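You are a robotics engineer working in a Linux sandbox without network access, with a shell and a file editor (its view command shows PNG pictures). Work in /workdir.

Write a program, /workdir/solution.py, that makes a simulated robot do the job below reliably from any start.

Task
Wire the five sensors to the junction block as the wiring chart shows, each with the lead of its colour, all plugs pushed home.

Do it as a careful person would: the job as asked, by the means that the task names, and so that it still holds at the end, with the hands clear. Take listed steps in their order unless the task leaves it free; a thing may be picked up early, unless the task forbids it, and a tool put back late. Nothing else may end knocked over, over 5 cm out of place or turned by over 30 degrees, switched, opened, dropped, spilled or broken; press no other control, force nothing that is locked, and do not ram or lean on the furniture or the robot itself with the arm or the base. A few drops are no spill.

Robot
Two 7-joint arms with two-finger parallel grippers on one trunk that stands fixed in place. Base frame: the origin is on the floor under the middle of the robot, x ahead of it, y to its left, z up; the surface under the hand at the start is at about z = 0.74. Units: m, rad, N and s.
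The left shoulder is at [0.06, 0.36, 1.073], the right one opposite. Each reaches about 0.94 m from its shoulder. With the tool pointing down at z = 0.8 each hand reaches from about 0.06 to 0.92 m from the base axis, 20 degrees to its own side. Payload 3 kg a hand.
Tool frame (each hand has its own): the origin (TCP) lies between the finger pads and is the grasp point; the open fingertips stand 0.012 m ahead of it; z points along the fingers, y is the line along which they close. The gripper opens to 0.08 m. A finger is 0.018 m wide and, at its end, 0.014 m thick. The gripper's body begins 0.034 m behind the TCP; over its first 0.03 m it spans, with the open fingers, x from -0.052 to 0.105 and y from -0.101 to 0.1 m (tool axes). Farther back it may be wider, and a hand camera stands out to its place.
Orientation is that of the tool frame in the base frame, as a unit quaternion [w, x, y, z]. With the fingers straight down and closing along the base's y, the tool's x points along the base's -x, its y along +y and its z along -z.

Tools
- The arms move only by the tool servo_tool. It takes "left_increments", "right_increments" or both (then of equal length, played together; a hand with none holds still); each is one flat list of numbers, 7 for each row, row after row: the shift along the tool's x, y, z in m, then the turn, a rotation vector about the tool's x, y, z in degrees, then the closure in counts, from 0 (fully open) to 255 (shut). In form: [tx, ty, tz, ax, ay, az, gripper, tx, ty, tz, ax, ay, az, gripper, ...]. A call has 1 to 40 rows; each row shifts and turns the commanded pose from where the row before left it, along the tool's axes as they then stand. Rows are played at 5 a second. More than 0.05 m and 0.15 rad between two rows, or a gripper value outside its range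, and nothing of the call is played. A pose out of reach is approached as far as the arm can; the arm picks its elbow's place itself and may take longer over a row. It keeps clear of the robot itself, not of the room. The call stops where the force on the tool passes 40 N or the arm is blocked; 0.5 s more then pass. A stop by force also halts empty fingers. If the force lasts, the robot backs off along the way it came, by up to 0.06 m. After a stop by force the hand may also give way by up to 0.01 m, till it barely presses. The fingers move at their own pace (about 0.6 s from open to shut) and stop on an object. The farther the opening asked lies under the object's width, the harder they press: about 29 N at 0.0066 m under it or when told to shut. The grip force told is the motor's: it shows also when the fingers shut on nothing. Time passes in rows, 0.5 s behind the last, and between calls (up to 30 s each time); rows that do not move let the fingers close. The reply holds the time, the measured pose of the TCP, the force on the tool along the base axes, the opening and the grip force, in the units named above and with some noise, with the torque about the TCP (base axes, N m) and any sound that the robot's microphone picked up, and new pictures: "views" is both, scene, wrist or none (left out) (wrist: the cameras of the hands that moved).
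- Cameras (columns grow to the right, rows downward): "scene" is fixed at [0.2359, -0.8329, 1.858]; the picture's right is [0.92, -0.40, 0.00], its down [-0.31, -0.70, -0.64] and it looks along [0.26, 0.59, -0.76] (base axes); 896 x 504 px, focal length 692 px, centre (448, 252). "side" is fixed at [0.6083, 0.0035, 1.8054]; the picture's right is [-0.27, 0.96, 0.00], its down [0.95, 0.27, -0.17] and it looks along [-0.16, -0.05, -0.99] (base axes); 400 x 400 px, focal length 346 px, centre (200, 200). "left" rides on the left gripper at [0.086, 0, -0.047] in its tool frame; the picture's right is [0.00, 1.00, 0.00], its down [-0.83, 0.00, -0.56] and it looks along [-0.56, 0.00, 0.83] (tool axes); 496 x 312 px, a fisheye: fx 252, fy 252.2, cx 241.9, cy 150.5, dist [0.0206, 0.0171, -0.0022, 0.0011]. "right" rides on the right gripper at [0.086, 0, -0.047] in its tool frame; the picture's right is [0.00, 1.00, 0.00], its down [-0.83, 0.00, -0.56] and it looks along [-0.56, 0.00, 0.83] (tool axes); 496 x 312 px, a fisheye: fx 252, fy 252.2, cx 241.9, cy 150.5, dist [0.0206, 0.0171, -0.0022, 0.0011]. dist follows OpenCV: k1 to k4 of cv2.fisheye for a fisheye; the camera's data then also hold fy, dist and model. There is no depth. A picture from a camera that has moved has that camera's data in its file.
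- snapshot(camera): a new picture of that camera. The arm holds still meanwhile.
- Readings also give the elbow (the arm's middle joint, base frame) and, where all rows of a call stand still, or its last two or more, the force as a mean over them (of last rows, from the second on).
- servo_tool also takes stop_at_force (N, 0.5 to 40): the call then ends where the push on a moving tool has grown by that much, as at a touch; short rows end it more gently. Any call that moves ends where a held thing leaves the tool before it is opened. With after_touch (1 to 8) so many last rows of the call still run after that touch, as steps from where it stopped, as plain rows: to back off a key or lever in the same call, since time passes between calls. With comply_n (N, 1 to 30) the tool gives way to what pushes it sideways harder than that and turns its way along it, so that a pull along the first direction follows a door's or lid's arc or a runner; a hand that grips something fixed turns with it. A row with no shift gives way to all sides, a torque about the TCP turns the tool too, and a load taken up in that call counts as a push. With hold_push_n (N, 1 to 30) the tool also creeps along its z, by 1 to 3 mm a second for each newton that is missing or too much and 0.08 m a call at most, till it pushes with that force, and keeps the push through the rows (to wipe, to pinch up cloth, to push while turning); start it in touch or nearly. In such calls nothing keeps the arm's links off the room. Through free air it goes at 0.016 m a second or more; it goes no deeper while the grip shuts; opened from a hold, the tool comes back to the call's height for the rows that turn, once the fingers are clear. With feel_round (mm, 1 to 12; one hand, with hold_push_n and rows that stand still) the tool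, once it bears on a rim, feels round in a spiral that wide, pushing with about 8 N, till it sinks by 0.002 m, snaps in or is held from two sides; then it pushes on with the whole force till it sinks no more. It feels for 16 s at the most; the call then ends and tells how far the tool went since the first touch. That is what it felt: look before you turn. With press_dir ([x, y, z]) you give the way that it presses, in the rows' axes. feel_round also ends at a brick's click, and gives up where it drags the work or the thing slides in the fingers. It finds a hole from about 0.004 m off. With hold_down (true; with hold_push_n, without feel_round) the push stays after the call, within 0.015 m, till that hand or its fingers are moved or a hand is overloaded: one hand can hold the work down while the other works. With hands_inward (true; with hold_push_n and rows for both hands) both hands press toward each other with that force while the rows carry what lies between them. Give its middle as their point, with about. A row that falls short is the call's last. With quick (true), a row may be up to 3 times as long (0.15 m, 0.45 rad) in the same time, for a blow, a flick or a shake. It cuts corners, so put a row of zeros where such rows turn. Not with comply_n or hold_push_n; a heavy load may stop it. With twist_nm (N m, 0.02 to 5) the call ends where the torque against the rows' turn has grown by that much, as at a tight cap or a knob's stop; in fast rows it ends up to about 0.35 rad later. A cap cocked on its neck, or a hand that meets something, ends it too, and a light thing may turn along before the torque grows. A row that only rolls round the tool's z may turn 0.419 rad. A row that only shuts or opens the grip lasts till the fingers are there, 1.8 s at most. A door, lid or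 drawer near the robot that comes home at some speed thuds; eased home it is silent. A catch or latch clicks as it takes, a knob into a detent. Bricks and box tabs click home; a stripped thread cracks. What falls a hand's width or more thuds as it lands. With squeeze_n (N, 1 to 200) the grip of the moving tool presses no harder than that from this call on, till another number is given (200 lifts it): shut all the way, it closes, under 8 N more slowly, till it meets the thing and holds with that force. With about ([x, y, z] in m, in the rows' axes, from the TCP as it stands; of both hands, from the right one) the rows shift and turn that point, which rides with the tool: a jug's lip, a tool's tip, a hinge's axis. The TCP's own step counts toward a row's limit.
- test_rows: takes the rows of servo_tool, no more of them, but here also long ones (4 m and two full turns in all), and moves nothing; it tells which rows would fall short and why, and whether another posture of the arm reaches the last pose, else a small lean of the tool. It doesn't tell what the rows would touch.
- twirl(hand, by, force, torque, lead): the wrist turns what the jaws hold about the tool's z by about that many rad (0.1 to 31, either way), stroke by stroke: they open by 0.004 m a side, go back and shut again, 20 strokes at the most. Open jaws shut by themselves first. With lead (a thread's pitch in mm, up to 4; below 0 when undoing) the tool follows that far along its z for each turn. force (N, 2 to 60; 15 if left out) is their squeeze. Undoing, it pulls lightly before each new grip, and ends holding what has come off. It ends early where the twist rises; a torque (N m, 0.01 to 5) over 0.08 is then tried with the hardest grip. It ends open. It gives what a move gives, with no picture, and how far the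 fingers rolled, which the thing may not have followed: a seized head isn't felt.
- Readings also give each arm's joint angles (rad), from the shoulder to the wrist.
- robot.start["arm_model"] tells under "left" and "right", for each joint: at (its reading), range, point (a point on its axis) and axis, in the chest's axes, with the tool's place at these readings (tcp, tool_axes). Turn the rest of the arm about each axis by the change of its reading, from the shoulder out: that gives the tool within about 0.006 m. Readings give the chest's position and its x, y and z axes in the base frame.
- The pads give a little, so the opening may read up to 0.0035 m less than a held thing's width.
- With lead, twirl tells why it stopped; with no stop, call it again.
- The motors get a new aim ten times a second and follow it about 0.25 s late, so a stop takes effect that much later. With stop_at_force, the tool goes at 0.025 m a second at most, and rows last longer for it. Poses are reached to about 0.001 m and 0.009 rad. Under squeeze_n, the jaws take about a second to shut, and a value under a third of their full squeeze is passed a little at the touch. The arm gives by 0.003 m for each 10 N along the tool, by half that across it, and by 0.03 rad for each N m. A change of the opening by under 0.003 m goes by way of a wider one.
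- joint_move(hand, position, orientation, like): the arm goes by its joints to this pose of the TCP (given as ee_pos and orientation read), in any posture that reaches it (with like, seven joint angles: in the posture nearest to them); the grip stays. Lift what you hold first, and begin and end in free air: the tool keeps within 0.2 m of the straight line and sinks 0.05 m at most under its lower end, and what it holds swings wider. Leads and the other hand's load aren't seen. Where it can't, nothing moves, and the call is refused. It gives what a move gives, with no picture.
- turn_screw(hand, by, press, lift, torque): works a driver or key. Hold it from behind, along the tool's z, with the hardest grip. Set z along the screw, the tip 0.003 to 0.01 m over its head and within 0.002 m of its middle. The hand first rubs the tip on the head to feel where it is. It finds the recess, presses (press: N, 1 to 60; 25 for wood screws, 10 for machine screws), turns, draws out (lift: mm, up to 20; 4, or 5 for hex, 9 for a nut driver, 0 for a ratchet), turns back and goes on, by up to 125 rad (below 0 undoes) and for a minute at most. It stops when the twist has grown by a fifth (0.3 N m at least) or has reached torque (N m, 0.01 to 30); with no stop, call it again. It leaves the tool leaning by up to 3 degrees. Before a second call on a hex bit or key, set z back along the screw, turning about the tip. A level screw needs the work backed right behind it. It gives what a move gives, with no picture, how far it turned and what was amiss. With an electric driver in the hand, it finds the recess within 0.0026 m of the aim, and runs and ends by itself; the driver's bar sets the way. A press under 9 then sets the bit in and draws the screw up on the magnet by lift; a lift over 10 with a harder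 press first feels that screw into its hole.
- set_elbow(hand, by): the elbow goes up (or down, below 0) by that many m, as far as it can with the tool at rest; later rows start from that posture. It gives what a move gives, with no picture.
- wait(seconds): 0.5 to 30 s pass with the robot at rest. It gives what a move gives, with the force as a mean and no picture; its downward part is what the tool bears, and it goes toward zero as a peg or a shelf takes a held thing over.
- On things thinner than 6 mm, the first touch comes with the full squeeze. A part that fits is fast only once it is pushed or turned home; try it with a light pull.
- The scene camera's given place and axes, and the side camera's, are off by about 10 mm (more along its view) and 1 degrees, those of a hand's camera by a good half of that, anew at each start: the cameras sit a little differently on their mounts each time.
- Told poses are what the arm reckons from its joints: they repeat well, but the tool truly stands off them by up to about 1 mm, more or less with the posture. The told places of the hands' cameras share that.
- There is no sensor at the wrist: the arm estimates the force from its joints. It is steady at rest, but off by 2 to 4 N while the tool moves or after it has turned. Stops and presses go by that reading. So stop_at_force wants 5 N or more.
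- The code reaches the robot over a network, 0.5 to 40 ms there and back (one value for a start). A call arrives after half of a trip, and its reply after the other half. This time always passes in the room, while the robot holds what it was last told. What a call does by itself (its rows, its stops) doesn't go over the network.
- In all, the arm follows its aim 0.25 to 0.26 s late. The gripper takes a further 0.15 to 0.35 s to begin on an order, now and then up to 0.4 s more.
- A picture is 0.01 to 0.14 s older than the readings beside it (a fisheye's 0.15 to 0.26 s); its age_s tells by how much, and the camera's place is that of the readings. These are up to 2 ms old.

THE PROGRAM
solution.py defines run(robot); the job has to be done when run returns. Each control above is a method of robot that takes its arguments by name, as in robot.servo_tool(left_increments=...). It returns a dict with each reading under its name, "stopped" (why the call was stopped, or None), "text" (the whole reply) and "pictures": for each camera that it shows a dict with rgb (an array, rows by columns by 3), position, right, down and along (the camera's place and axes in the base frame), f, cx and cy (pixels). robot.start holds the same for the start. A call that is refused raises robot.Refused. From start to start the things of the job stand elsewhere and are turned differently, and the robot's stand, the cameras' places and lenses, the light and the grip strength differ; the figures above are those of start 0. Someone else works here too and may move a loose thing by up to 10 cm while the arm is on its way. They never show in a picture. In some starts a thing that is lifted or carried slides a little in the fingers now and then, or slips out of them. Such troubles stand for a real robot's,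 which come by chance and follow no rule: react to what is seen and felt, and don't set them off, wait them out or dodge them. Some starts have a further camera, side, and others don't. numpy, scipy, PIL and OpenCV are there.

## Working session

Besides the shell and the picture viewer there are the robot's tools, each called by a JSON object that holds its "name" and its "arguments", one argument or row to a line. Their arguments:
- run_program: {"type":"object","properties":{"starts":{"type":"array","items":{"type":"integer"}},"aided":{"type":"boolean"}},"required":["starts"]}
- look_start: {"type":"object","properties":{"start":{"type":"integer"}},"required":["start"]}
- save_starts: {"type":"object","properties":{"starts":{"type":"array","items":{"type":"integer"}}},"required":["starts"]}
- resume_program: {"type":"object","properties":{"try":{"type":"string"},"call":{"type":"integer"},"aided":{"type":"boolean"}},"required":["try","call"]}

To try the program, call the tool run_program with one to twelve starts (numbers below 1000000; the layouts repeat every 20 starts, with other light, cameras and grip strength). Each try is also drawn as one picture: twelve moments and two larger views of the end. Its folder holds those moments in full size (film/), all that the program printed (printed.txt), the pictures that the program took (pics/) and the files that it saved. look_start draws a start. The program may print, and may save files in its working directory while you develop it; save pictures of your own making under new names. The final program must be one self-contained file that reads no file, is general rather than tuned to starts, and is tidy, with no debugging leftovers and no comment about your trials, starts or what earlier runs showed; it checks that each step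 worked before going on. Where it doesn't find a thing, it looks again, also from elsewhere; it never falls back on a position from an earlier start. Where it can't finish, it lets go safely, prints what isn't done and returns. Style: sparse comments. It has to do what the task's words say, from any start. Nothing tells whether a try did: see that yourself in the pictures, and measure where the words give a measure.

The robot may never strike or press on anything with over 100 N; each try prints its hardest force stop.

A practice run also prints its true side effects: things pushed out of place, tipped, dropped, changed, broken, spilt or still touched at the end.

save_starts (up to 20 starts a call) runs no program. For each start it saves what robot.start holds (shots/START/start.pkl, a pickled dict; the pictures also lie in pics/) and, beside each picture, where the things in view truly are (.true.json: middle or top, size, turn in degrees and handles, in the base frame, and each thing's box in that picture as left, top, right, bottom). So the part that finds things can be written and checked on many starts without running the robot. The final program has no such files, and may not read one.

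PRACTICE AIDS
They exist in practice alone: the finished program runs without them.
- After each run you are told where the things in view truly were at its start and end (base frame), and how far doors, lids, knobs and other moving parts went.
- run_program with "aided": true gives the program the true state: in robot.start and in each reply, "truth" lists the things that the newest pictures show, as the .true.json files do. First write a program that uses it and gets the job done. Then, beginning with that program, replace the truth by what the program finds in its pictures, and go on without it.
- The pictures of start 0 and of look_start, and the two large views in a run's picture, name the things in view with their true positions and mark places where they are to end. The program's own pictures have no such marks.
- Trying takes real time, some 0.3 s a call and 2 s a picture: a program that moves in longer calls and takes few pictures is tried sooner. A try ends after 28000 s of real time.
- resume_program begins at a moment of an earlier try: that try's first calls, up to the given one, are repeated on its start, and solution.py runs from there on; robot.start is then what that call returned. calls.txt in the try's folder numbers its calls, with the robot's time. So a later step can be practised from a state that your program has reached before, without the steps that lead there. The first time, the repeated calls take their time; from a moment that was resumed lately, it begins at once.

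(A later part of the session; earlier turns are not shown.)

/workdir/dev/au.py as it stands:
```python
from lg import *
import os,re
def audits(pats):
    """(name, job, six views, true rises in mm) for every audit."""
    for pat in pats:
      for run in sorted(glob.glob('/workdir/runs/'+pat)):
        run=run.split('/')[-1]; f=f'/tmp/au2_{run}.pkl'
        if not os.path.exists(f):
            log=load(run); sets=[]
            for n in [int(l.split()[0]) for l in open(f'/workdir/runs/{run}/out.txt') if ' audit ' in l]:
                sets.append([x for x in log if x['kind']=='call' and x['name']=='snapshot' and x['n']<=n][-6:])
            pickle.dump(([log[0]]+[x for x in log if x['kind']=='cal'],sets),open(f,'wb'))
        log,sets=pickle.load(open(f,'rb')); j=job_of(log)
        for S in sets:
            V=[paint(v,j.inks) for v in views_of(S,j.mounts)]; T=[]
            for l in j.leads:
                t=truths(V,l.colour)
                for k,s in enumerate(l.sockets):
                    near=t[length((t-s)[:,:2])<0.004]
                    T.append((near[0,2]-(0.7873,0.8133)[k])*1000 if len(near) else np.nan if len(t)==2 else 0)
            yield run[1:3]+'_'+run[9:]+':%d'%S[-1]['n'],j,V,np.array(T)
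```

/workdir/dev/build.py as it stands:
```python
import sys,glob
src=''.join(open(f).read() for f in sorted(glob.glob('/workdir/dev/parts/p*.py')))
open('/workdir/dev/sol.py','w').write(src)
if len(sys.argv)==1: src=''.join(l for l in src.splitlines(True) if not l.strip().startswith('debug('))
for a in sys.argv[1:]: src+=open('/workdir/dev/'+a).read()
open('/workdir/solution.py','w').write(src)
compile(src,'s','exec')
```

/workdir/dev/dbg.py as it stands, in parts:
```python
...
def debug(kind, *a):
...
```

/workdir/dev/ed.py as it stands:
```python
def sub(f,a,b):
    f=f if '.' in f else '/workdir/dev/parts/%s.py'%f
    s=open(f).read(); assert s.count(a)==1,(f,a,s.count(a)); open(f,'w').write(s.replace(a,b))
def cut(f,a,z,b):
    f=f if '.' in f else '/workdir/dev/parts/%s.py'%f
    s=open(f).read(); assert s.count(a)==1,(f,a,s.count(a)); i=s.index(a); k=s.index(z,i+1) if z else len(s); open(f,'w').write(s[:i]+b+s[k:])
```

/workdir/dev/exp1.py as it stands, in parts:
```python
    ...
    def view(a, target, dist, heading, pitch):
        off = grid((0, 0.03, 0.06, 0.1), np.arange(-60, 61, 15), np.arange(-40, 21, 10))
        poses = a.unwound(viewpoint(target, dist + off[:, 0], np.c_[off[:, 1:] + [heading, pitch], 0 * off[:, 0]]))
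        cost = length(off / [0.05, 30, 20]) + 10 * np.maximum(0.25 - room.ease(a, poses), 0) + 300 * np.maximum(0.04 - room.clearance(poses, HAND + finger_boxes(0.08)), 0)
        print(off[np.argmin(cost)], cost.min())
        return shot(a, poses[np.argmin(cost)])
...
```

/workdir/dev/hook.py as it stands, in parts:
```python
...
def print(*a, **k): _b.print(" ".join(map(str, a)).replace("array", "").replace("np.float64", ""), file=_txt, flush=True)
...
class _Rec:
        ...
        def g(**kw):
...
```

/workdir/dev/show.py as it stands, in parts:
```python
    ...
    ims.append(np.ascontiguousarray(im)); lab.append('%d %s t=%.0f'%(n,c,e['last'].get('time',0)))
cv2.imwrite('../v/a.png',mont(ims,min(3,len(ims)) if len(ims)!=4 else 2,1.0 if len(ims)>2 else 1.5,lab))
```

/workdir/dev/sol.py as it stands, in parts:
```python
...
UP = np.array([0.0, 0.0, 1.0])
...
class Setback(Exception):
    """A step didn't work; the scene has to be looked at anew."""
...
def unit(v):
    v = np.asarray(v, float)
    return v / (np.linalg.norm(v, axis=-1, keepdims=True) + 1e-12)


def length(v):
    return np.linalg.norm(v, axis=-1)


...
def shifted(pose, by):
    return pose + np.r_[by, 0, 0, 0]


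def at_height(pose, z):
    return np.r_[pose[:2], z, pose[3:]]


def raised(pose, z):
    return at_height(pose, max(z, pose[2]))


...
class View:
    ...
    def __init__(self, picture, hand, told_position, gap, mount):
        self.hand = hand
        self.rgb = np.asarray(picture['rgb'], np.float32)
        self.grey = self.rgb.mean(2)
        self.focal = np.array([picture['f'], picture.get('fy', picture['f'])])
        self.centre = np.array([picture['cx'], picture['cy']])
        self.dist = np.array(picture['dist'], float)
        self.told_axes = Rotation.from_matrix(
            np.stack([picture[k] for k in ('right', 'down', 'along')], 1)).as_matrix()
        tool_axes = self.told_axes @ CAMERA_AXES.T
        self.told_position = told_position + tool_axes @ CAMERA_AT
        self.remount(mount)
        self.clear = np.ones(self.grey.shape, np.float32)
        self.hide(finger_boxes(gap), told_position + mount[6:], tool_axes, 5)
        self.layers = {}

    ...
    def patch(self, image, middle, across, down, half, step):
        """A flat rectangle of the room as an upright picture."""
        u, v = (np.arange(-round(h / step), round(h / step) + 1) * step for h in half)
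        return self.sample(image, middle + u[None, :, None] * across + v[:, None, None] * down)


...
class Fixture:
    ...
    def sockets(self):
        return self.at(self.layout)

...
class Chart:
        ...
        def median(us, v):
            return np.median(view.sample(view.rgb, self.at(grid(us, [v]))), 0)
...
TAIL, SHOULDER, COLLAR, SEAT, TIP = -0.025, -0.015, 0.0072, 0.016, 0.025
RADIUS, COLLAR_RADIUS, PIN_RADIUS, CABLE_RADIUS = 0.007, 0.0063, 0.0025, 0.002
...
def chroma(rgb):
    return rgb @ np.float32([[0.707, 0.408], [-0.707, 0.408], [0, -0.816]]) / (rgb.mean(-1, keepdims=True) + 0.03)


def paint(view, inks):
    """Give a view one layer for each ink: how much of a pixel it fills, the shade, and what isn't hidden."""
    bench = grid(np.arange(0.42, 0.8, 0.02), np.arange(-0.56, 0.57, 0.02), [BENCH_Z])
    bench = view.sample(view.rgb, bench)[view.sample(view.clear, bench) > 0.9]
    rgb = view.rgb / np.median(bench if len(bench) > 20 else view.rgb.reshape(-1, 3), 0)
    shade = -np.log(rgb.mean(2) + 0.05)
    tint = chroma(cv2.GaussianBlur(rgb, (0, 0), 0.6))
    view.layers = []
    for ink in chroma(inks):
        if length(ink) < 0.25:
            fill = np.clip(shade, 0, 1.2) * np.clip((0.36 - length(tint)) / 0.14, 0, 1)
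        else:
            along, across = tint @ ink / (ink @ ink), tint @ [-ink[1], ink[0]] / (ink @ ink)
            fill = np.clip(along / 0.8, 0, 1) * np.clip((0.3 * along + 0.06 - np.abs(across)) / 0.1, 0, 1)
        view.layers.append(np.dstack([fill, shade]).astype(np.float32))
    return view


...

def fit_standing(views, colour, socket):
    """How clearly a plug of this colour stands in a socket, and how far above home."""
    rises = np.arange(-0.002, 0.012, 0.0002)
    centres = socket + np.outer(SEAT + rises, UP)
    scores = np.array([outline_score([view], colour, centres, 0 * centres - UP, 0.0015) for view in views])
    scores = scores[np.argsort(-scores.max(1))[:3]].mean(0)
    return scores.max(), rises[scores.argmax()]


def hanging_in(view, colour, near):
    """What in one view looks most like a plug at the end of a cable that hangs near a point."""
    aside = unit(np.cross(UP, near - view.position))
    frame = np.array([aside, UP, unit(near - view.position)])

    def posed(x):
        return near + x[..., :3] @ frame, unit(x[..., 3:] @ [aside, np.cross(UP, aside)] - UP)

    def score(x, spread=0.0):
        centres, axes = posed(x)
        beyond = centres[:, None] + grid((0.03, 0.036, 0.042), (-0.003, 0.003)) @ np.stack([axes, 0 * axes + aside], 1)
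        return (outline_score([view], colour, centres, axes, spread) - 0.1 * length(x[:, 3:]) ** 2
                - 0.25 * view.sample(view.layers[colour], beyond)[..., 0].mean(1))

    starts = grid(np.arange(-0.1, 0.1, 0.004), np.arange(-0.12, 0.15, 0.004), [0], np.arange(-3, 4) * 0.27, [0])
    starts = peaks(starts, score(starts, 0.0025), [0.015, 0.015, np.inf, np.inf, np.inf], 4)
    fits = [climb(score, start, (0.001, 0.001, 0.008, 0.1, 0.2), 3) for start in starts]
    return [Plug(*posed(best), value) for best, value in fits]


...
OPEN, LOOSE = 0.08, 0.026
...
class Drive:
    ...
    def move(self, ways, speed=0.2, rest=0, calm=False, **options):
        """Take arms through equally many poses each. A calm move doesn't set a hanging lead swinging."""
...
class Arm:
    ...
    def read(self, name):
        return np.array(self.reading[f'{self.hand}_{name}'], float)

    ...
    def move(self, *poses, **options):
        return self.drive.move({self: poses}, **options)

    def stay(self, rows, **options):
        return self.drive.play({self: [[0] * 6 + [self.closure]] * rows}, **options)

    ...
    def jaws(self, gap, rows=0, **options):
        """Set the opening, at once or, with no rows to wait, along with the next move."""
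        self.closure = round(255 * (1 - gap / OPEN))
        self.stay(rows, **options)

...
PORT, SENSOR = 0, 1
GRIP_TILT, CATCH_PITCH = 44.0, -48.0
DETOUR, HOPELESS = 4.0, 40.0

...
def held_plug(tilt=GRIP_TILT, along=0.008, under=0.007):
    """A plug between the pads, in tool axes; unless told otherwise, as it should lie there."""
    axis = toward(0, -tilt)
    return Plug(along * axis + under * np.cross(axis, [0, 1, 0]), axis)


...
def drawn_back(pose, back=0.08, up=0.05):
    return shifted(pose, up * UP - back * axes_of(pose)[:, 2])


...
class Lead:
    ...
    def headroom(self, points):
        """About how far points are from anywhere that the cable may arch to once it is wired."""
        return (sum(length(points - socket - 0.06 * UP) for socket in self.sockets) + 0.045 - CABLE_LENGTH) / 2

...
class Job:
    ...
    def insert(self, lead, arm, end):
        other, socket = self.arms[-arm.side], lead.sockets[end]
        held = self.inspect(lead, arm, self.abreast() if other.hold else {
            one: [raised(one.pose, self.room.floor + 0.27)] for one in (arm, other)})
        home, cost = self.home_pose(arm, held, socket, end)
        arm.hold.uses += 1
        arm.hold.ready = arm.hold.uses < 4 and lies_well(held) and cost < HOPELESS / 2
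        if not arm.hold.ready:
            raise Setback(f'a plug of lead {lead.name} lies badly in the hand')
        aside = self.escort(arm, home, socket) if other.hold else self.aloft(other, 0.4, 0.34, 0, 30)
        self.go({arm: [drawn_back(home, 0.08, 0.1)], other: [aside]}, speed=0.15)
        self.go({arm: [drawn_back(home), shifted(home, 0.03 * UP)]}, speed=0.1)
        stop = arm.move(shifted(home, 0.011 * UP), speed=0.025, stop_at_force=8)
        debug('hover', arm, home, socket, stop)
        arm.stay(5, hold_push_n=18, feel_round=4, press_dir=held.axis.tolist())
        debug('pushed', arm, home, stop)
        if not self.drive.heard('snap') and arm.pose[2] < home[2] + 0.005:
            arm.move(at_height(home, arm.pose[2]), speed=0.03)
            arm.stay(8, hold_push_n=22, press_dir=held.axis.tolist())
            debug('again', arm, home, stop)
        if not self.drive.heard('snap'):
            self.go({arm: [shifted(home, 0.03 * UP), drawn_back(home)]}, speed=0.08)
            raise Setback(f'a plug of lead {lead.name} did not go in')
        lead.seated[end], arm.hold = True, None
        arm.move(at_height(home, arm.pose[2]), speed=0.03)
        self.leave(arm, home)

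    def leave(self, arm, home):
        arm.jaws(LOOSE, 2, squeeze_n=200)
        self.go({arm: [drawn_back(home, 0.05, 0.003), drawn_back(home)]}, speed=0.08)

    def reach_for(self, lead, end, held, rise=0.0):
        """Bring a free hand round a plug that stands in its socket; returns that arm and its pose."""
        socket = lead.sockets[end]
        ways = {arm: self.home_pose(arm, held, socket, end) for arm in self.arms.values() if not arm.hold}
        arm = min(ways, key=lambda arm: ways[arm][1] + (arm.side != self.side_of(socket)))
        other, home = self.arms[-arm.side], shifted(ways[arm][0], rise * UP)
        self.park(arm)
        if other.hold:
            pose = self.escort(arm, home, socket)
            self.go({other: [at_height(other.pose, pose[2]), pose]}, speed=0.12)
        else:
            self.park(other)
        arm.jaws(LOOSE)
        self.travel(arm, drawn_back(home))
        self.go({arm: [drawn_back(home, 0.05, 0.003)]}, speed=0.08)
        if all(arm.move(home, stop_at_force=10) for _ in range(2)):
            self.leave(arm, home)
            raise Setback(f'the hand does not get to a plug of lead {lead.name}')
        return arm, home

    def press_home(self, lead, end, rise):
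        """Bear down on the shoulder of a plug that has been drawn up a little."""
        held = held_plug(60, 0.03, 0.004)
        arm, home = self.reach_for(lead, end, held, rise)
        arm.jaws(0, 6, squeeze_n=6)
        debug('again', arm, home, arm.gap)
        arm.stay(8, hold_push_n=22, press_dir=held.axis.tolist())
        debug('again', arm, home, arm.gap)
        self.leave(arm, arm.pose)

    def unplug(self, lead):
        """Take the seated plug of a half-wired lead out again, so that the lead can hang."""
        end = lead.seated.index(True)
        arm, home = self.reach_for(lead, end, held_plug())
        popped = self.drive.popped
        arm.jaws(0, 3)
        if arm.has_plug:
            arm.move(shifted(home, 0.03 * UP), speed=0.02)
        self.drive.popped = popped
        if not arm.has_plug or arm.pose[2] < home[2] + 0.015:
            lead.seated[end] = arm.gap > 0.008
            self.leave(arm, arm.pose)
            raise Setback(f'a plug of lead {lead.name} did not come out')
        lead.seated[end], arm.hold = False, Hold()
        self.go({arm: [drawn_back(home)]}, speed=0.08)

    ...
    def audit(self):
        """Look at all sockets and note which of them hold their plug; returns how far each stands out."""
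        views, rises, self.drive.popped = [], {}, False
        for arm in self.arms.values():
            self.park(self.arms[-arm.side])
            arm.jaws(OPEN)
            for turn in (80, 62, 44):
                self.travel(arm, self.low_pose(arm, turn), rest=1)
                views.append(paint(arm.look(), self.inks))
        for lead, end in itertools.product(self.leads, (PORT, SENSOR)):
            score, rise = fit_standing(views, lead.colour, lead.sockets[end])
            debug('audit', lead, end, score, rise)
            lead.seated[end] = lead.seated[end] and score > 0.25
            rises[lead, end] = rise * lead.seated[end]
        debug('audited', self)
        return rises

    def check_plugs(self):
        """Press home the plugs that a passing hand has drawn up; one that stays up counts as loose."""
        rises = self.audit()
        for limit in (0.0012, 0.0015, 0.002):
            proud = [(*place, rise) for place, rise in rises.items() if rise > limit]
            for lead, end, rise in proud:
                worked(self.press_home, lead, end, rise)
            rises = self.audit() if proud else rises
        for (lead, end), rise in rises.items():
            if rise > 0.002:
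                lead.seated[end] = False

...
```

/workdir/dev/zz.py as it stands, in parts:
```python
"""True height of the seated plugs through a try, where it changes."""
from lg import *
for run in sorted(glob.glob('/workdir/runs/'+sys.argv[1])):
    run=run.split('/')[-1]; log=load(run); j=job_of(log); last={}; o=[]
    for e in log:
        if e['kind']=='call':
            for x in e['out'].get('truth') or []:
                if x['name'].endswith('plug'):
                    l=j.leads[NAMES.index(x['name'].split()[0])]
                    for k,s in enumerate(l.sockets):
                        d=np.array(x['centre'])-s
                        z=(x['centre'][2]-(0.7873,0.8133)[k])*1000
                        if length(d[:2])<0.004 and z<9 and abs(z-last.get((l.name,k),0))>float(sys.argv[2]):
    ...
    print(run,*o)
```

View /workdir/v/a.png

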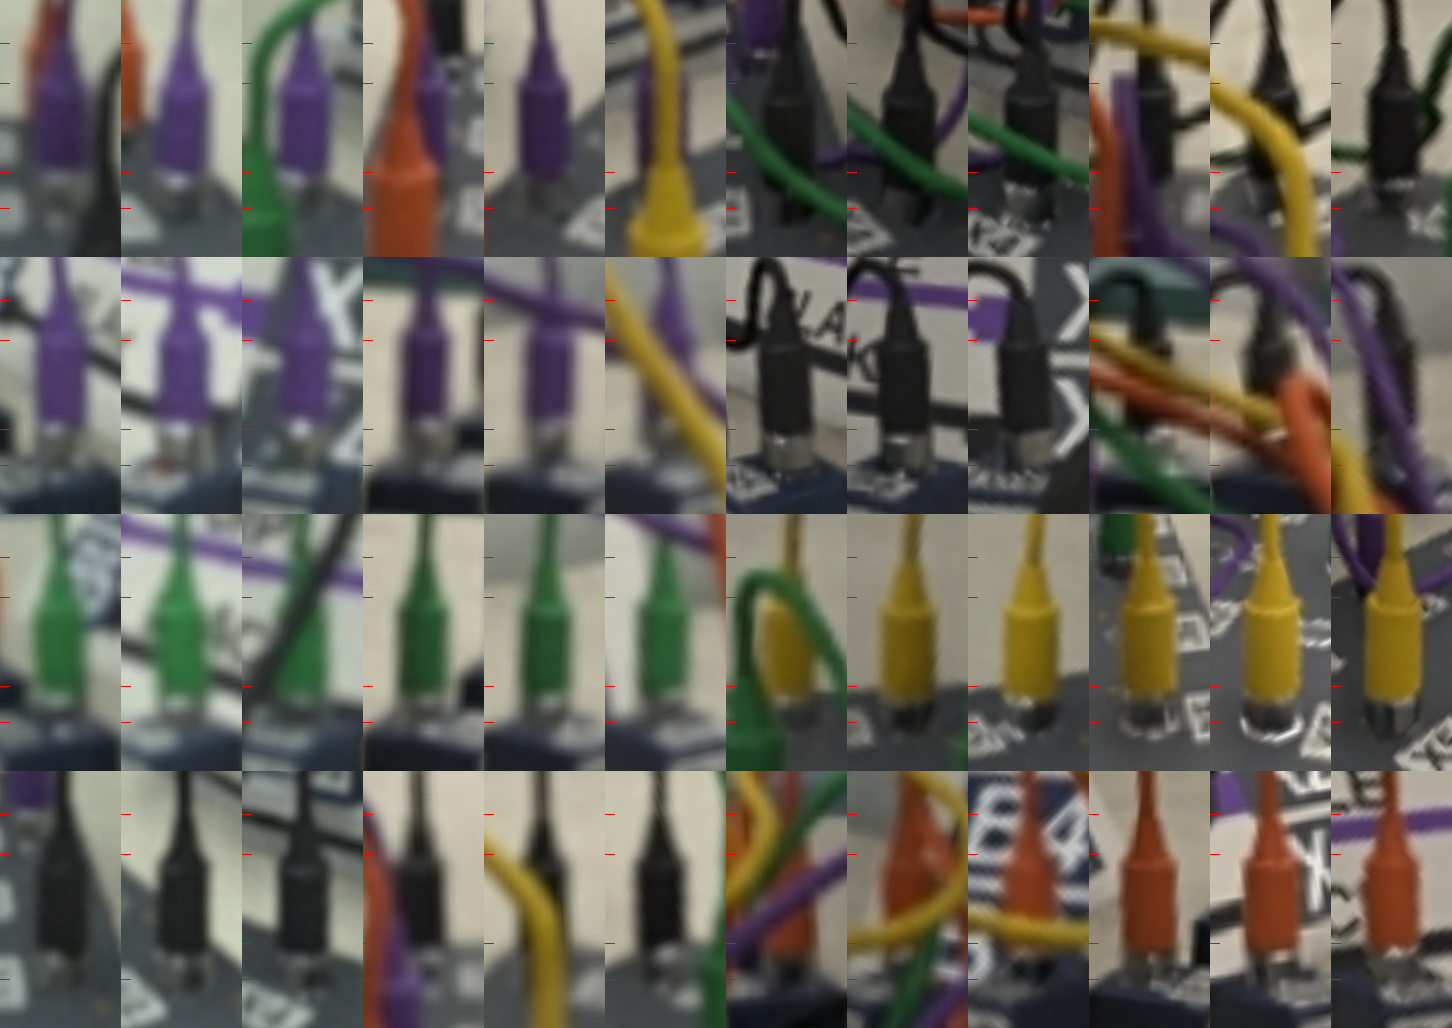

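```bash
cd /workdir/dev && cat > t.py <<'EOF'
from au import *
D=list(audits(['023_*']))
STEP=0.00025
def match(view,colour,socket,blur=1.0,mode=0):
    sight=socket+SEAT*UP-view.position; aside=unit(np.cross(sight,UP)); slope=-sight[2]/length(sight[:2]); px=length(sight)/view.focal[0]
    L=np.array([view.patch(l,socket+0.026*UP,aside,UP,(0.013,0.031),STEP) for l in view.layers])
    fill=L[colour,...,0]
    if colour==4: 
        ref=np.median(L[colour,70:120,40:65,1]); fill=np.clip((np.exp(ref-L[colour,...,1])-(2.6,3.2)[mode&1])/-(1.3,2.0)[mode&1],0,1)
    others=np.delete(L[:4,...,0],colour,0).max(0) if colour<4 else L[:4,...,0].max(0)
    w=(cv2.dilate(others,np.ones((9,9)))<0.4)*view.patch(view.clear,socket+0.026*UP,aside,UP,(0.013,0.031),STEP)
    u,h=np.meshgrid(np.arange(-44,45)*STEP,np.arange(0,185)*STEP)
    T=np.zeros(u.shape,np.float32)
    for s in np.arange(-0.04,COLLAR,STEP):
        r=RADIUS if s>SHOULDER else np.interp(s,(TAIL-0.002,TAIL,SHOULDER),(0.002,0.0026,0.0052))
        T[np.hypot(u,(h-SEAT+s)/slope)<r]=1
    T=cv2.GaussianBlur(T,(0,0),blur*px/STEP)
    w=w.astype(np.float32); fill=fill.astype(np.float32)
    c=lambda a,b: cv2.matchTemplate(a,b,cv2.TM_CCORR)
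    G=(2*c(w*fill,T)-c(w,T*T))/(T*T).sum()
    return G.max(1),px
R=np.arange(249-184)*STEP-0.005
def rep(name,E):
    E=np.array(E); T=np.array([d[3] for d in D]); T=np.where(np.abs(T)<1,0,T)
    for nm,e in (('raw',E),('med',E-np.median(E,1,keepdims=True))):
        x=(e-T)[T==0]; print(name,nm,'mean %.2f sd %.2f max %.1f min %.1f'%(x.mean(),x.std(),x.max(),x.min()),'by plug',np.nanmean(e-T,0).round(1),'raised',(e-T)[T>1].round(1))
rep('old',[[1000*fit_standing(V,l.colour,s)[1] for l in j.leads for s in l.sockets] for _,j,V,T in D])
for mode in (0,1):
  M=[[[match(v,l.colour,s,1.0,mode) for v in V] for l in j.leads for s in l.sockets] for _,j,V,T in D]
  rep('sum',[[1000*R[np.argmax(sum(g/px**2 for g,px in m))] for m in a] for a in M])
  rep('sum2',[[1000*R[np.argmax(sum(g*max(g.max(),0)**2/px**2 for g,px in m))] for m in a] for a in M])
print(np.array([[max(g.max() for g,px in m) for m in a] for a in M]).round(2))
EOF
python3 t.py
```

```text
old raw mean -0.49 sd 0.93 max 6.2 min -2.0 by plug [-0.3 -0.5 -0.5 -0.5 -0.7 -0.5 -1.1 -1.1 -0.2  0.1] raised [-1.3 -0.9 -1.1 -0.5 -0.9 -1.1]
old med mean 0.01 sd 0.84 max 6.3 min -1.6 by plug [ 0.2  0.  -0.  -0.  -0.3  0.  -0.6 -0.6  0.3  0.6] raised [-1.1 -0.7 -0.9 -0.3 -0.8 -0.6]
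sum raw mean -0.87 sd 0.72 max 0.5 min -5.0 by plug [-0.5 -0.7 -0.7 -0.7 -0.6 -1.  -1.4 -0.5 -1.7 -0.8] raised [-2.   0.1 -1.2  0.3 -1.  -1.5]
sum med mean -0.12 sd 0.58 max 0.7 min -4.2 by plug [ 0.2  0.   0.1 -0.   0.1 -0.2 -0.7  0.3 -0.9 -0. ] raised [-1.2  0.8 -0.7  0.8 -0.2 -1.1]
sum2 raw mean -0.79 sd 0.59 max 0.7 min -2.5 by plug [-0.4 -0.7 -0.6 -0.7 -0.6 -0.9 -1.5 -0.5 -1.3 -0.8] raised [-2.  -0.2 -1.2  0.3 -1.2 -1.7]
sum2 med mean -0.10 sd 0.45 max 1.0 min -1.5 by plug [ 0.3 -0.   0.1 -0.   0.  -0.2 -0.8  0.2 -0.6 -0.1] raised [-1.5  0.3 -0.8  0.7 -0.5 -1.2]
sum raw mean -0.97 sd 0.99 max 2.0 min -5.0 by plug [-0.5 -0.7 -0.7 -0.7 -0.6 -1.  -1.4 -0.5 -2.3 -1.1] raised [-2.   0.1 -1.2  0.3 -1.  -1.5]
sum med mean -0.22 sd 0.87 max 2.0 min -4.4 by plug [ 0.2  0.   0.1 -0.   0.1 -0.2 -0.7  0.3 -1.6 -0.4] raised [-1.2  0.8 -0.7  0.8 -0.2 -1.1]
sum2 raw mean -0.86 sd 0.77 max 1.7 min -5.0 by plug [-0.4 -0.7 -0.6 -0.7 -0.6 -0.9 -1.5 -0.5 -1.6 -1.1] raised [-2.  -0.2 -1.2  0.3 -1.2 -1.7]
sum2 med mean -0.16 sd 0.66 max 2.0 min -4.2 by plug [ 0.3 -0.   0.1 -0.   0.  -0.2 -0.8  0.2 -0.9 -0.4] raised [-1.5  0.3 -0.8  0.7 -0.5 -1.2]
[[ 0.99  0.91  0.93  0.77  0.81  0.6   0.84  1.01  1.13  0.95]
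 [ 1.    0.92  0.89  0.78  0.79  0.57  0.83  1.06  1.18  1.02]
 [ 1.02  0.97  0.97  0.91  0.86  0.83  0.98  1.05  1.12  1.15]
 [ 0.98  0.9   0.97  0.9   0.9   0.78  1.    1.13  1.14  1.15]
 [ 1.02  0.87  0.98  0.88  0.9   0.66  0.93  1.16  1.12  1.01]
 [ 0.98  0.96  0.99  0.92  0.91  0.74  0.97  1.1   1.12  1.07]
 [ 0.99  0.96  1.    0.92  0.92  0.72  0.96  0.77  1.17  1.07]
 [ 0.98  0.96  0.97  0.8   0.92  0.66  0.98 -0.25  1.13  1.08]
 [ 1.    1.09  1.02  0.91  0.88  0.81  1.06  1.13  0.9   1.05]
 [ 0.99  0.94  1.    0.91  0.86  0.69  1.03  1.12  0.89  1.07]
 [ 0.96  0.97  0.93  0.97  0.88  0.76  0.98  1.12  1.13  1.  ]]
```

```bash
cd /workdir/dev && cat > e.py <<'EOF'
from ed import *
cut('p3','''def fit_standing(''','''def hanging_in(''','''def silhouette(slope, step):
    """The painted part of a plug that is home, seen down such a slope; rows count up from the socket."""
    aside, height = np.meshgrid(np.arange(-0.011, 0.0111, step), np.arange(0, 0.046, step))
    along = np.arange(-0.04, COLLAR, step)[:, None, None]
    radius = np.where(along > SHOULDER, RADIUS, np.interp(along, (TAIL, SHOULDER), (0.0024, 0.0052)))
    return (np.hypot(aside, (height - SEAT + along) / slope) < radius).any(0).astype(np.float32)


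def fit_standing(views, colour, socket, step=0.00025):
    """How clearly a plug of this colour stands in a socket, and how far above home."""
    fits, weights = [], []
    for view in views:
        sight = socket + SEAT * UP - view.position
        *layers, clear = (view.patch(image, socket + 0.026 * UP, unit(np.cross(sight, UP)), UP, (0.013, 0.03), step)
                          for image in view.layers + [view.clear])
        fill, shade = np.moveaxis(layers[colour], -1, 0)
        lighter = np.exp(np.median(shade[66:116, 40:65]) - shade)
        fill = fill * np.minimum(lighter, 1) if view.vivid[colour] else np.clip(2 - lighter / 1.3, 0, 1)
        for other in np.flatnonzero(view.vivid):
            clear *= (other == colour) | (cv2.dilate(layers[other][..., 0], np.ones((9, 9))) < 0.4)
        pixel = length(sight) / view.focal[0]
        shape = cv2.GaussianBlur(silhouette(-sight[2] / length(sight[:2]), step), (0, 0), pixel / step)
        hits, area = (cv2.matchTemplate(a, b, cv2.TM_CCORR) for a, b in ((clear * fill, shape), (clear, shape ** 2)))
        fits.append((2 * hits - area).max(1) / np.sum(shape ** 2))
        weights.append((max(fits[-1].max(), 0.01) / pixel) ** 2)
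    best = np.argmax(np.dot(weights, fits))
    return np.max(fits, 0)[best], best * step - 0.004


''')
sub('p3','''    view.layers = []
    for ink in chroma(inks):
        if length(ink) < 0.25:''','''    view.layers, view.vivid = [], length(chroma(inks)) > 0.25
    for ink, vivid in zip(chroma(inks), view.vivid):
        if not vivid:''')
sub('p1','self.layers = {}','self.layers = self.vivid = None')
EOF
python3 e.py; python3 build.py; cat > t.py <<'EOF'
from au import *
D=list(audits(sys.argv[1:]))
F=np.array([[fit_standing(V,l.colour,s) for l in j.leads for s in l.sockets] for _,j,V,T in D]); E=F[...,1]*1000
T=np.array([d[3] for d in D]); T=np.where(np.abs(T)<1,0,T)
for nm,e in (('raw',E),('med',E-np.median(E,1,keepdims=True))):
    x=(e-T)[T==0]; print(nm,'mean %.2f sd %.2f max %.1f min %.1f'%(x.mean(),x.std(),x.max(),x.min()),'by plug',np.nanmean(e-T,0).round(1),'raised',(e-T)[T>1].round(1))
print(np.where(np.isnan(T),9,F[...,0]).min(0).round(2),F[np.isnan(T)],np.median(E,1))
EOF
time python3 t.py '023_*'
```

```text
raw mean -0.71 sd 0.60 max 1.0 min -2.3 by plug [-0.2 -0.7 -0.5 -0.6 -0.6 -0.8 -1.4 -0.4 -1.2 -0.8] raised [-2.  -0.2 -1.   0.3 -1.  -1.5]
med mean -0.12 sd 0.47 max 1.0 min -1.8 by plug [ 0.3 -0.1  0.1 -0.1  0.  -0.2 -0.8  0.2 -0.6 -0.2] raised [-1.5  0.3 -0.6  0.7 -0.5 -1.1]
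[0.86 0.83 0.84 0.72 0.72 0.53 0.78 0.93 0.81 0.86] [[ 0.4145  0.0097]
 [-0.4181  0.0103]] [-0.5   -0.5   -0.875 -0.625 -1.    -0.375 -0.5   -0.375 -0.25   0.    -1.375]
real	0m39.954s
user	0m34.994s
sys	0m5.039s
```

```bash
cd /workdir/dev && cat > t2.py <<'EOF'
from au import *
rows=[]
for name,j,V,T in audits(['023_start12','023_start14']):
    if name not in('23_12:477','23_14:446'): continue
    for l,k in ((3,0),(4,0)):
        s=j.leads[l].sockets[k]; r=[]
        for v in V:
            a=unit(np.cross(s-v.position,UP))
            L=v.patch(v.layers[l],s+0.02*UP,a,-UP,(0.015,0.032),0.00025); f=L[...,0]
            if l==4: f=np.clip(2-np.exp(np.median(L[100:150,50:70,1])-L[...,1])/1.3,0,1)
            im=cv2.cvtColor((f*255).astype(np.uint8),cv2.COLOR_GRAY2BGR)
            for h in (0,0.0088,0.031,0.041): y=int((0.052-h)/0.00025); im[y,:10]=(0,0,255)
            r.append(im)
        rows.append(np.hstack(r))
cv2.imwrite('../v/a.png',cv2.resize(np.hstack([np.vstack(rows[:2]),np.vstack(rows[2:])]),None,fx=0.7,fy=0.7,interpolation=cv2.INTER_AREA))
EOF
python3 t2.py
```

```text
(no output)
```

View /workdir/v/a.png

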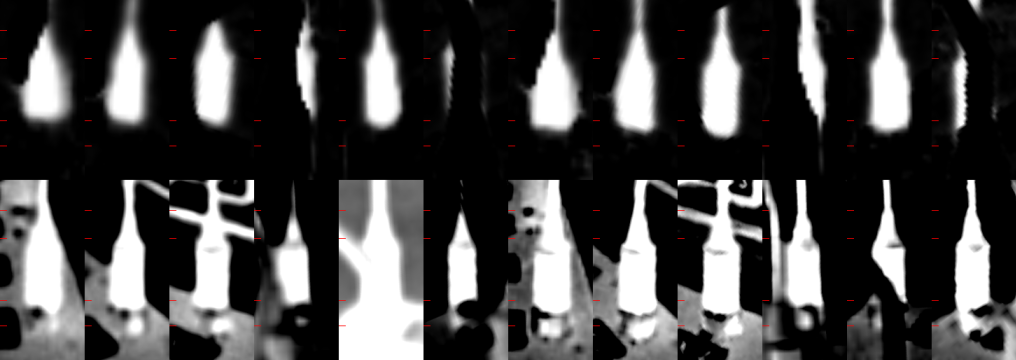

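```bash
cd /workdir/dev && cat > e.py <<'EOF'
from ed import *
sub('p3','''        fill = fill * np.minimum(lighter, 1) if view.vivid[colour] else np.clip(2 - lighter / 1.3, 0, 1)
''','''        fill = np.clip(fill * (lighter if view.vivid[colour] else 2 - lighter), 0, 1)
''')
sub('p3','along = np.arange(-0.04, COLLAR, step)[:, None, None]','along = np.linspace(-0.034, COLLAR, 40)[:, None, None]')
EOF
python3 e.py; python3 build.py; time python3 t.py '023_*'
```

```text
raw mean -0.19 sd 0.54 max 1.0 min -1.5 by plug [ 0.1 -0.3  0.  -0.  -0.  -0.1 -0.7  0.3 -0.9 -0.2] raised [-1.2  0.6 -0.5  1.1 -0.5 -0.7]
med mean -0.13 sd 0.44 max 0.8 min -1.8 by plug [ 0.1 -0.2  0.1  0.   0.  -0.1 -0.6  0.3 -0.9 -0.1] raised [-1.2  0.6 -0.7  0.8 -0.5 -0.8]
[0.94 0.91 0.94 0.9  0.82 0.7  0.95 1.08 0.63 0.59] [[ 0.485   0.0103]
 [-0.4068  0.0103]] [ 0.     0.    -0.25  -0.125 -0.5    0.25   0.     0.125  0.25   0.375 -0.75 ]
real	0m20.826s
user	0m18.735s
sys	0m2.238s
```

```bash
cd /workdir/dev && cat > e.py <<'EOF'
from ed import *
cut('p7','''    def leave(self, arm, home):''','''    def reach_for(''','''    def leave(self, arm, home):
        """Let go of a seated plug and back out. A cable that catches on a finger drops off once it is slack."""
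        arm.jaws(LOOSE, 2, squeeze_n=200)
        way = [drawn_back(home, *step) for step in ((0.05, 0.003), (0.08, 0.05), (0.1, 0.11))]
        for attempt in range(6):
            if not arm.move(*way, speed=0.025, stop_at_force=6):
                return
            pose, level = arm.pose, way[-1][2]
            way = [stop for stop in way[:-1] if stop[2] > pose[2]] + way[-1:]
            taut = [lead.sockets for lead in self.leads if all(lead.seated) and abs(lead.headroom(pose[:3])) < 0.03]
            debug('caught', (pose - home)[:3], arm.read('force'), len(taut))
            if taut and pose[2] > home[2] + 0.025:
                inward = unit(np.mean(taut, (0, 1)) + 0.1 * UP - pose[:3])
                pose = raised(shifted(pose, 0.045 * inward), home[2] + 0.055)
                arm.move(pose, speed=0.025, rest=3, stop_at_force=15)
                way = [drawn_back(pose, 0.06, -0.03)] if attempt % 3 == 2 else []
                way.append(raised((way or [pose])[0], level))
        raise Setback('a hand is caught among the cables')

''')
cut('p7','''    def press_home(self''','''    def unplug(''','''    def press_home(self, lead, end, rise):
        """Push down a plug that has been drawn up; gently held, if a cable has got between the pads too."""
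        held = held_plug(60, 0.018, 0.004)
        arm, home = self.reach_for(lead, end, held, rise)
        arm.jaws(0, 6, squeeze_n=6)
        debug('again', arm, home, arm.gap)
        if arm.has_plug:
            arm.jaws(0, 2, squeeze_n=200)
        if arm.gap > 0.003:
            arm.stay(8, hold_push_n=22, press_dir=held.axis.tolist())
        debug('again', arm, home, arm.gap)
        arm.move(at_height(home, arm.pose[2]), speed=0.03)
        self.leave(arm, arm.pose)

''')
cut('p7','''        for lead, end in itertools.product(self.leads, (PORT, SENSOR)):
            score''','''    def check_plugs''','''        for lead, end in itertools.product(self.leads, (PORT, SENSOR)):
            if lead.seated[end]:
                score, rise = fit_standing(views, lead.colour, lead.sockets[end])
                debug('audit', lead, end, score, rise)
                lead.seated[end], rises[lead, end] = score > 0.15 and rise < 0.008, rise
        debug('audited', self)
        usual = np.clip(np.median([0, *rises.values()]), -0.001, 0.001)
        return {(lead, end): rise - usual for (lead, end), rise in rises.items() if lead.seated[end]}

''')
sub('p7','(0.0012, 0.0015, 0.002)','(0.0011, 0.0015, 0.002)')
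sub('p7','cost < HOPELESS / 2','cost < CROWDED')
sub('p6','DETOUR, HOPELESS = 4.0, 40.0','DETOUR, CROWDED, HOPELESS = 4.0, 25.0, 40.0')
EOF
python3 e.py; python3 build.py; cat o.py | cut -c1-220; python3 mkres.py 023_start18 33333 'j.check_plugs()'
```

```text
import sys,re,glob
def show(path,lo=0,hi=9999,full=False):
  out=[];n=0
  for l in open(path):
    l=re.sub(r' +',' ',l.strip().replace('Setback: ','')).replace('[ ','[').replace('([','[').replace('])',']').replace('. ',' ').replace('.]',']').replace('., ',' ').replace(', ',' ').replace("'",'').replace('False','F'
    m=re.match(r'\[?(\d+) t=\d+\]? (.*)',l)
    if m: n,l=int(m[1]),m[2]
    if not lo<=n<=hi or (not full and l.startswith(('order','closed','pushed','hover','sightings'))): continue
    v=[float(x) for x in re.findall(r'-?\d[\d.]*(?:e-?\d+)?',l)]
    if l.startswith('audit'): l='audit '+' '.join(a for a in l[6:].split(' | ') if (float(a.split()[1])<0.5 or abs(float(a.split()[2]))>1.5))
    if l.startswith('survey'): l='survey %.2f %.2f %.2f %.2f at %.2f %.2f'%tuple(v[:6])
    if l.startswith('== plugs'):
        l=re.sub(r' dip (-?\d+)[^)]*',r' \1',l[9:]).replace('[F F] ',''); out.append(f'\n{n} == {l}'); continue
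    if l.startswith('grasps'): l=l[7:].split('|')[0].replace('cost ','').replace('along ','a').replace('gap ','g').replace('ang ','').replace('right','R').replace('left','L').strip()
    if l.startswith('recheck'):
        if abs(v[0])+abs(v[1])<0.003 and v[3]>0.75: continue
        l='re %.0f %.0f %.0f %.2f'%(v[0]*1000,v[1]*1000,v[2],v[3])
    if l.startswith('held'):
        l='held %.2f a%.0f u%.0f t%.0f'%tuple(v[:4])+(' ERR%.0f'%max(map(abs,v[4:7])) if len(v)>7 and max(map(abs,v[4:7]))>1.5 else '')
    if l.startswith('dangling'): l=re.sub(r'off \[[^\]]*\] ','',l).replace('sw ','s').replace('tilt ','')
    if l.startswith('catch ') and not full:
        if v[-1]<1: continue
    if l.startswith('SETBACK'): l='@%d'%n+(' '+l if full else '')
    if l.startswith('releasing') and not full: l='swap'+(' F%.0f'%max(map(abs,v)) if max(map(abs,v))>6 else '')
    l=re.sub(r'hand SHORT: row[^:]*:','SHORT',l).replace('(1 is at the shoulder)','').replace('; the commanded pose is now the measured one','').replace('heard: ','').replace('insertion left','ins L').replace('insertion 
    for a,b in ((r'the lead has slipped','SLIP'),(r'lead .. to .. has moved','MOVED'),(r'lead .. to .. is out.*','OUT'),(r'the hand got no hold of lead.*','NOHOLD'),(r'the hand has missed.*','MISS'),(r'a plug of .* lies 
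    out.append(('\n%d '%n if l.startswith(('audit',)) else ' ; ')+l)
  print(path.split('/')[-2],''.join(out))
if __name__=='__main__':
  for p in sorted(glob.glob(f'/workdir/runs/{sys.argv[1]}/out.txt')): show(p,*map(int,sys.argv[2:]))
```

```bash
cd /workdir/dev && sed -i 's/float(a.split()\[1\])<0.5 or abs(float(a.split()\[2\]))>1.5/float(a.split()[1])<0.5 or not -2<float(a.split()[2])<0.95/' o.py && python3 mkres.py 020_start11 33333 'for lead, end, by in ((G, 1, 0.005), (P, 0, 0.0045), (B, 0, 0.004), (Y, 1, 0.0055)):
    arm, home = j.reach_for(lead, end, held_plug(60, 0.018, 0.004))
    arm.jaws(0, 6, squeeze_n=6); arm.jaws(0, 2, squeeze_n=200)
    arm.move(shifted(home, by * UP), speed=0.005); print(_mm(arm.pose - home)[:3], arm.read("force"), arm.gap)
    j.leave(arm, arm.pose)
j.check_plugs()'
```

```text
(no output)
```

{"name": "resume_program", "arguments": {
  "try": "020_start11",
  "call": 484,
  "aided": true
}}

```text
start 11: the program ran to its end; ended at 1227 s after 92 calls; force stops 0; side effects: none; picture: runs/031_start11/film.png
truly, at the start (base frame, m): yellow lead middle [0.661, -0.45, 0.743]; yellow plug middle [0.586, -0.363, 0.747], turned -154.0 degrees; yellow plug middle [0.628, -0.34, 0.747], turned 31.0 degrees; orange lead middle [0.438, 0.263, 0.743]; orange plug middle [0.44, 0.149, 0.747], turned -172.0 degrees; orange plug middle [0.486, 0.16, 0.747], turned 120.0 degrees; green lead middle [0.642, 0.252, 0.743]; green plug middle [0.668, 0.14, 0.747], turned -159.0 degrees; green plug middle [0.711, 0.16, 0.747], turned -169.0 degrees; purple lead middle [0.544, -0.365, 0.743]; purple plug middle [0.528, -0.253, 0.747], turned 177.0 degrees; purple plug middle [0.576, -0.254, 0.747], turned -1.0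 degrees; black lead middle [0.479, 0.134, 0.754]; black plug middle [0.433, 0.05, 0.747], turned -155.0 degrees; black plug middle [0.475, 0.073, 0.747], turned -152.0 degrees
truly, at the end (base frame, m): yellow lead middle [0.626, 0.0, 0.879]; yellow plug middle [0.712, 0.019, 0.814], turned -155.0 degrees; yellow plug middle [0.532, -0.028, 0.787], turned -32.0 degrees; orange lead middle [0.649, -0.071, 0.886]; orange plug middle [0.582, -0.028, 0.787], turned -63.0 degrees; orange plug middle [0.712, -0.04, 0.813], turned -58.0 degrees; green lead middle [0.631, -0.163, 0.836]; green plug middle [0.532, -0.124, 0.787], turned -78.0 degrees; green plug middle [0.712, -0.099, 0.813], turned -61.0 degrees; purple lead middle [0.683, -0.065, 0.835]; purple plug middle [0.712, -0.16, 0.813], turned 115.0 degrees; purple plug middle [0.582, -0.075, 0.788], turned 2.0 degrees; black lead middle [0.677, -0.16, 0.82]; black plug middle [0.582, -0.171, 0.787], turned -162.0 degrees; black plug middle [0.712, -0.22, 0.813], turned 58.0 degrees
```

```bash
cd /workdir/dev && cut -c1-190 ../runs/031_start11/out.txt | sed 's/ | / /g; s/  */ /g'; python3 zz.py '031_*' 0.8
```

```text
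0 t=0 survey [0 0 0 0] [ 0.5571 -0.1 0.0834] 0.7402423646426025 ['B1 to X5', 'B2 to X1', 'B3 to X7', 'B4 to X2', 'B5 to X4'] [([0.2, 0.4, 0.1]), ([-0.2, -0.4, -0.1])]
0 t=0 insertion right [245. -30.] 0.7
0 t=0 insertion left [115. -30.] 0.7
[-0.4 -0.3 1.7] [ 1.9 -0.5 -1.8] 0.0126
11 t=1012 insertion right [255. -30.] 2.7
11 t=1012 insertion left [235. -30.] 2.2
[0. 0.7 0.1] [ 4.1 -0.2 -8.4] 0.0129
21 t=1044 insertion right [250. -30.] 1.4
21 t=1044 insertion left [175. -30.] 1.5
[0.8 0.3 4.7] [3.9 1.1 2.8] 0.0138
32 t=1082 insertion right [245. -30.] 0.7
32 t=1082 insertion left [115. -30.] 0.0
[ 0.2 -0.2 2.2] [ 4.6 2.2 -10.6] 0.0126
56 t=1137 audit y0+ 1.04 0.0 y1+ 0.87 2.5 o0+ 1.02 0.0 o1+ 1.02 0.5 g0+ 0.89 0.3 g1+ 0.95 0.0 p0+ 1.01 0.5 p1+ 1.10 1.5 b0+ 0.72 0.0 b1+ 0.74 -0.7
56 t=1137 insertion right [245. -30.] 0.7
56 t=1137 insertion left [115. -30.] 0.0
61 t=1156 again [-0. 0.5 0.3] [ 0.3 -0.7 -0.1] 0.0136
63 t=1160 again [ 0.8 0. -2. ] [-6.6 1.5 21. ] 0.0124
 [66 t=1167] stopped in row 22 (left hand): the force on the tool changed by as much as was asked; the commanded pose now lies on the row's line, as far along as the tool got
66 t=1167 caught [-0.0154 0.03 0.0758] [ 3. -2.6 0.9] 2
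68 t=1177 insertion right [245. -30.] 0.7
68 t=1177 insertion left [115. -30.] 0.7
73 t=1193 again [-0.6 -0.5 0.3] [2.4 0.2 1.5] 0.0136
75 t=1197 again [ 0.2 0.2 -2.5] [-2.4 1.1 21. ] 0.0129
92 t=1227 audit y0+ 1.01 0.0 y1+ 0.91 0.3 o0+ 1.02 0.0 o1+ 1.06 0.5 g0+ 0.91 0.3 g1+ 0.89 0.5 p0+ 1.05 0.5 p1+ 1.06 -1.7 b0+ 0.78 -0.3 b1+ 0.77 -1.3
031_start11 1:p1 2.7 39:y1 2.7 63:y1 0.7 75:p1 -0.3
```

```bash
cd /workdir/dev && rm -rf parts_v3 && cp -r parts parts_v3 && python3 build.py hook.py dbg.py; ls ../runs | sed 's/.*start//' | sort -nu | tr '\n' ' '
```

```text
0 1 2 3 4 5 6 7 8 9 10 11 12 13 14 15 16 17 18 19 
```

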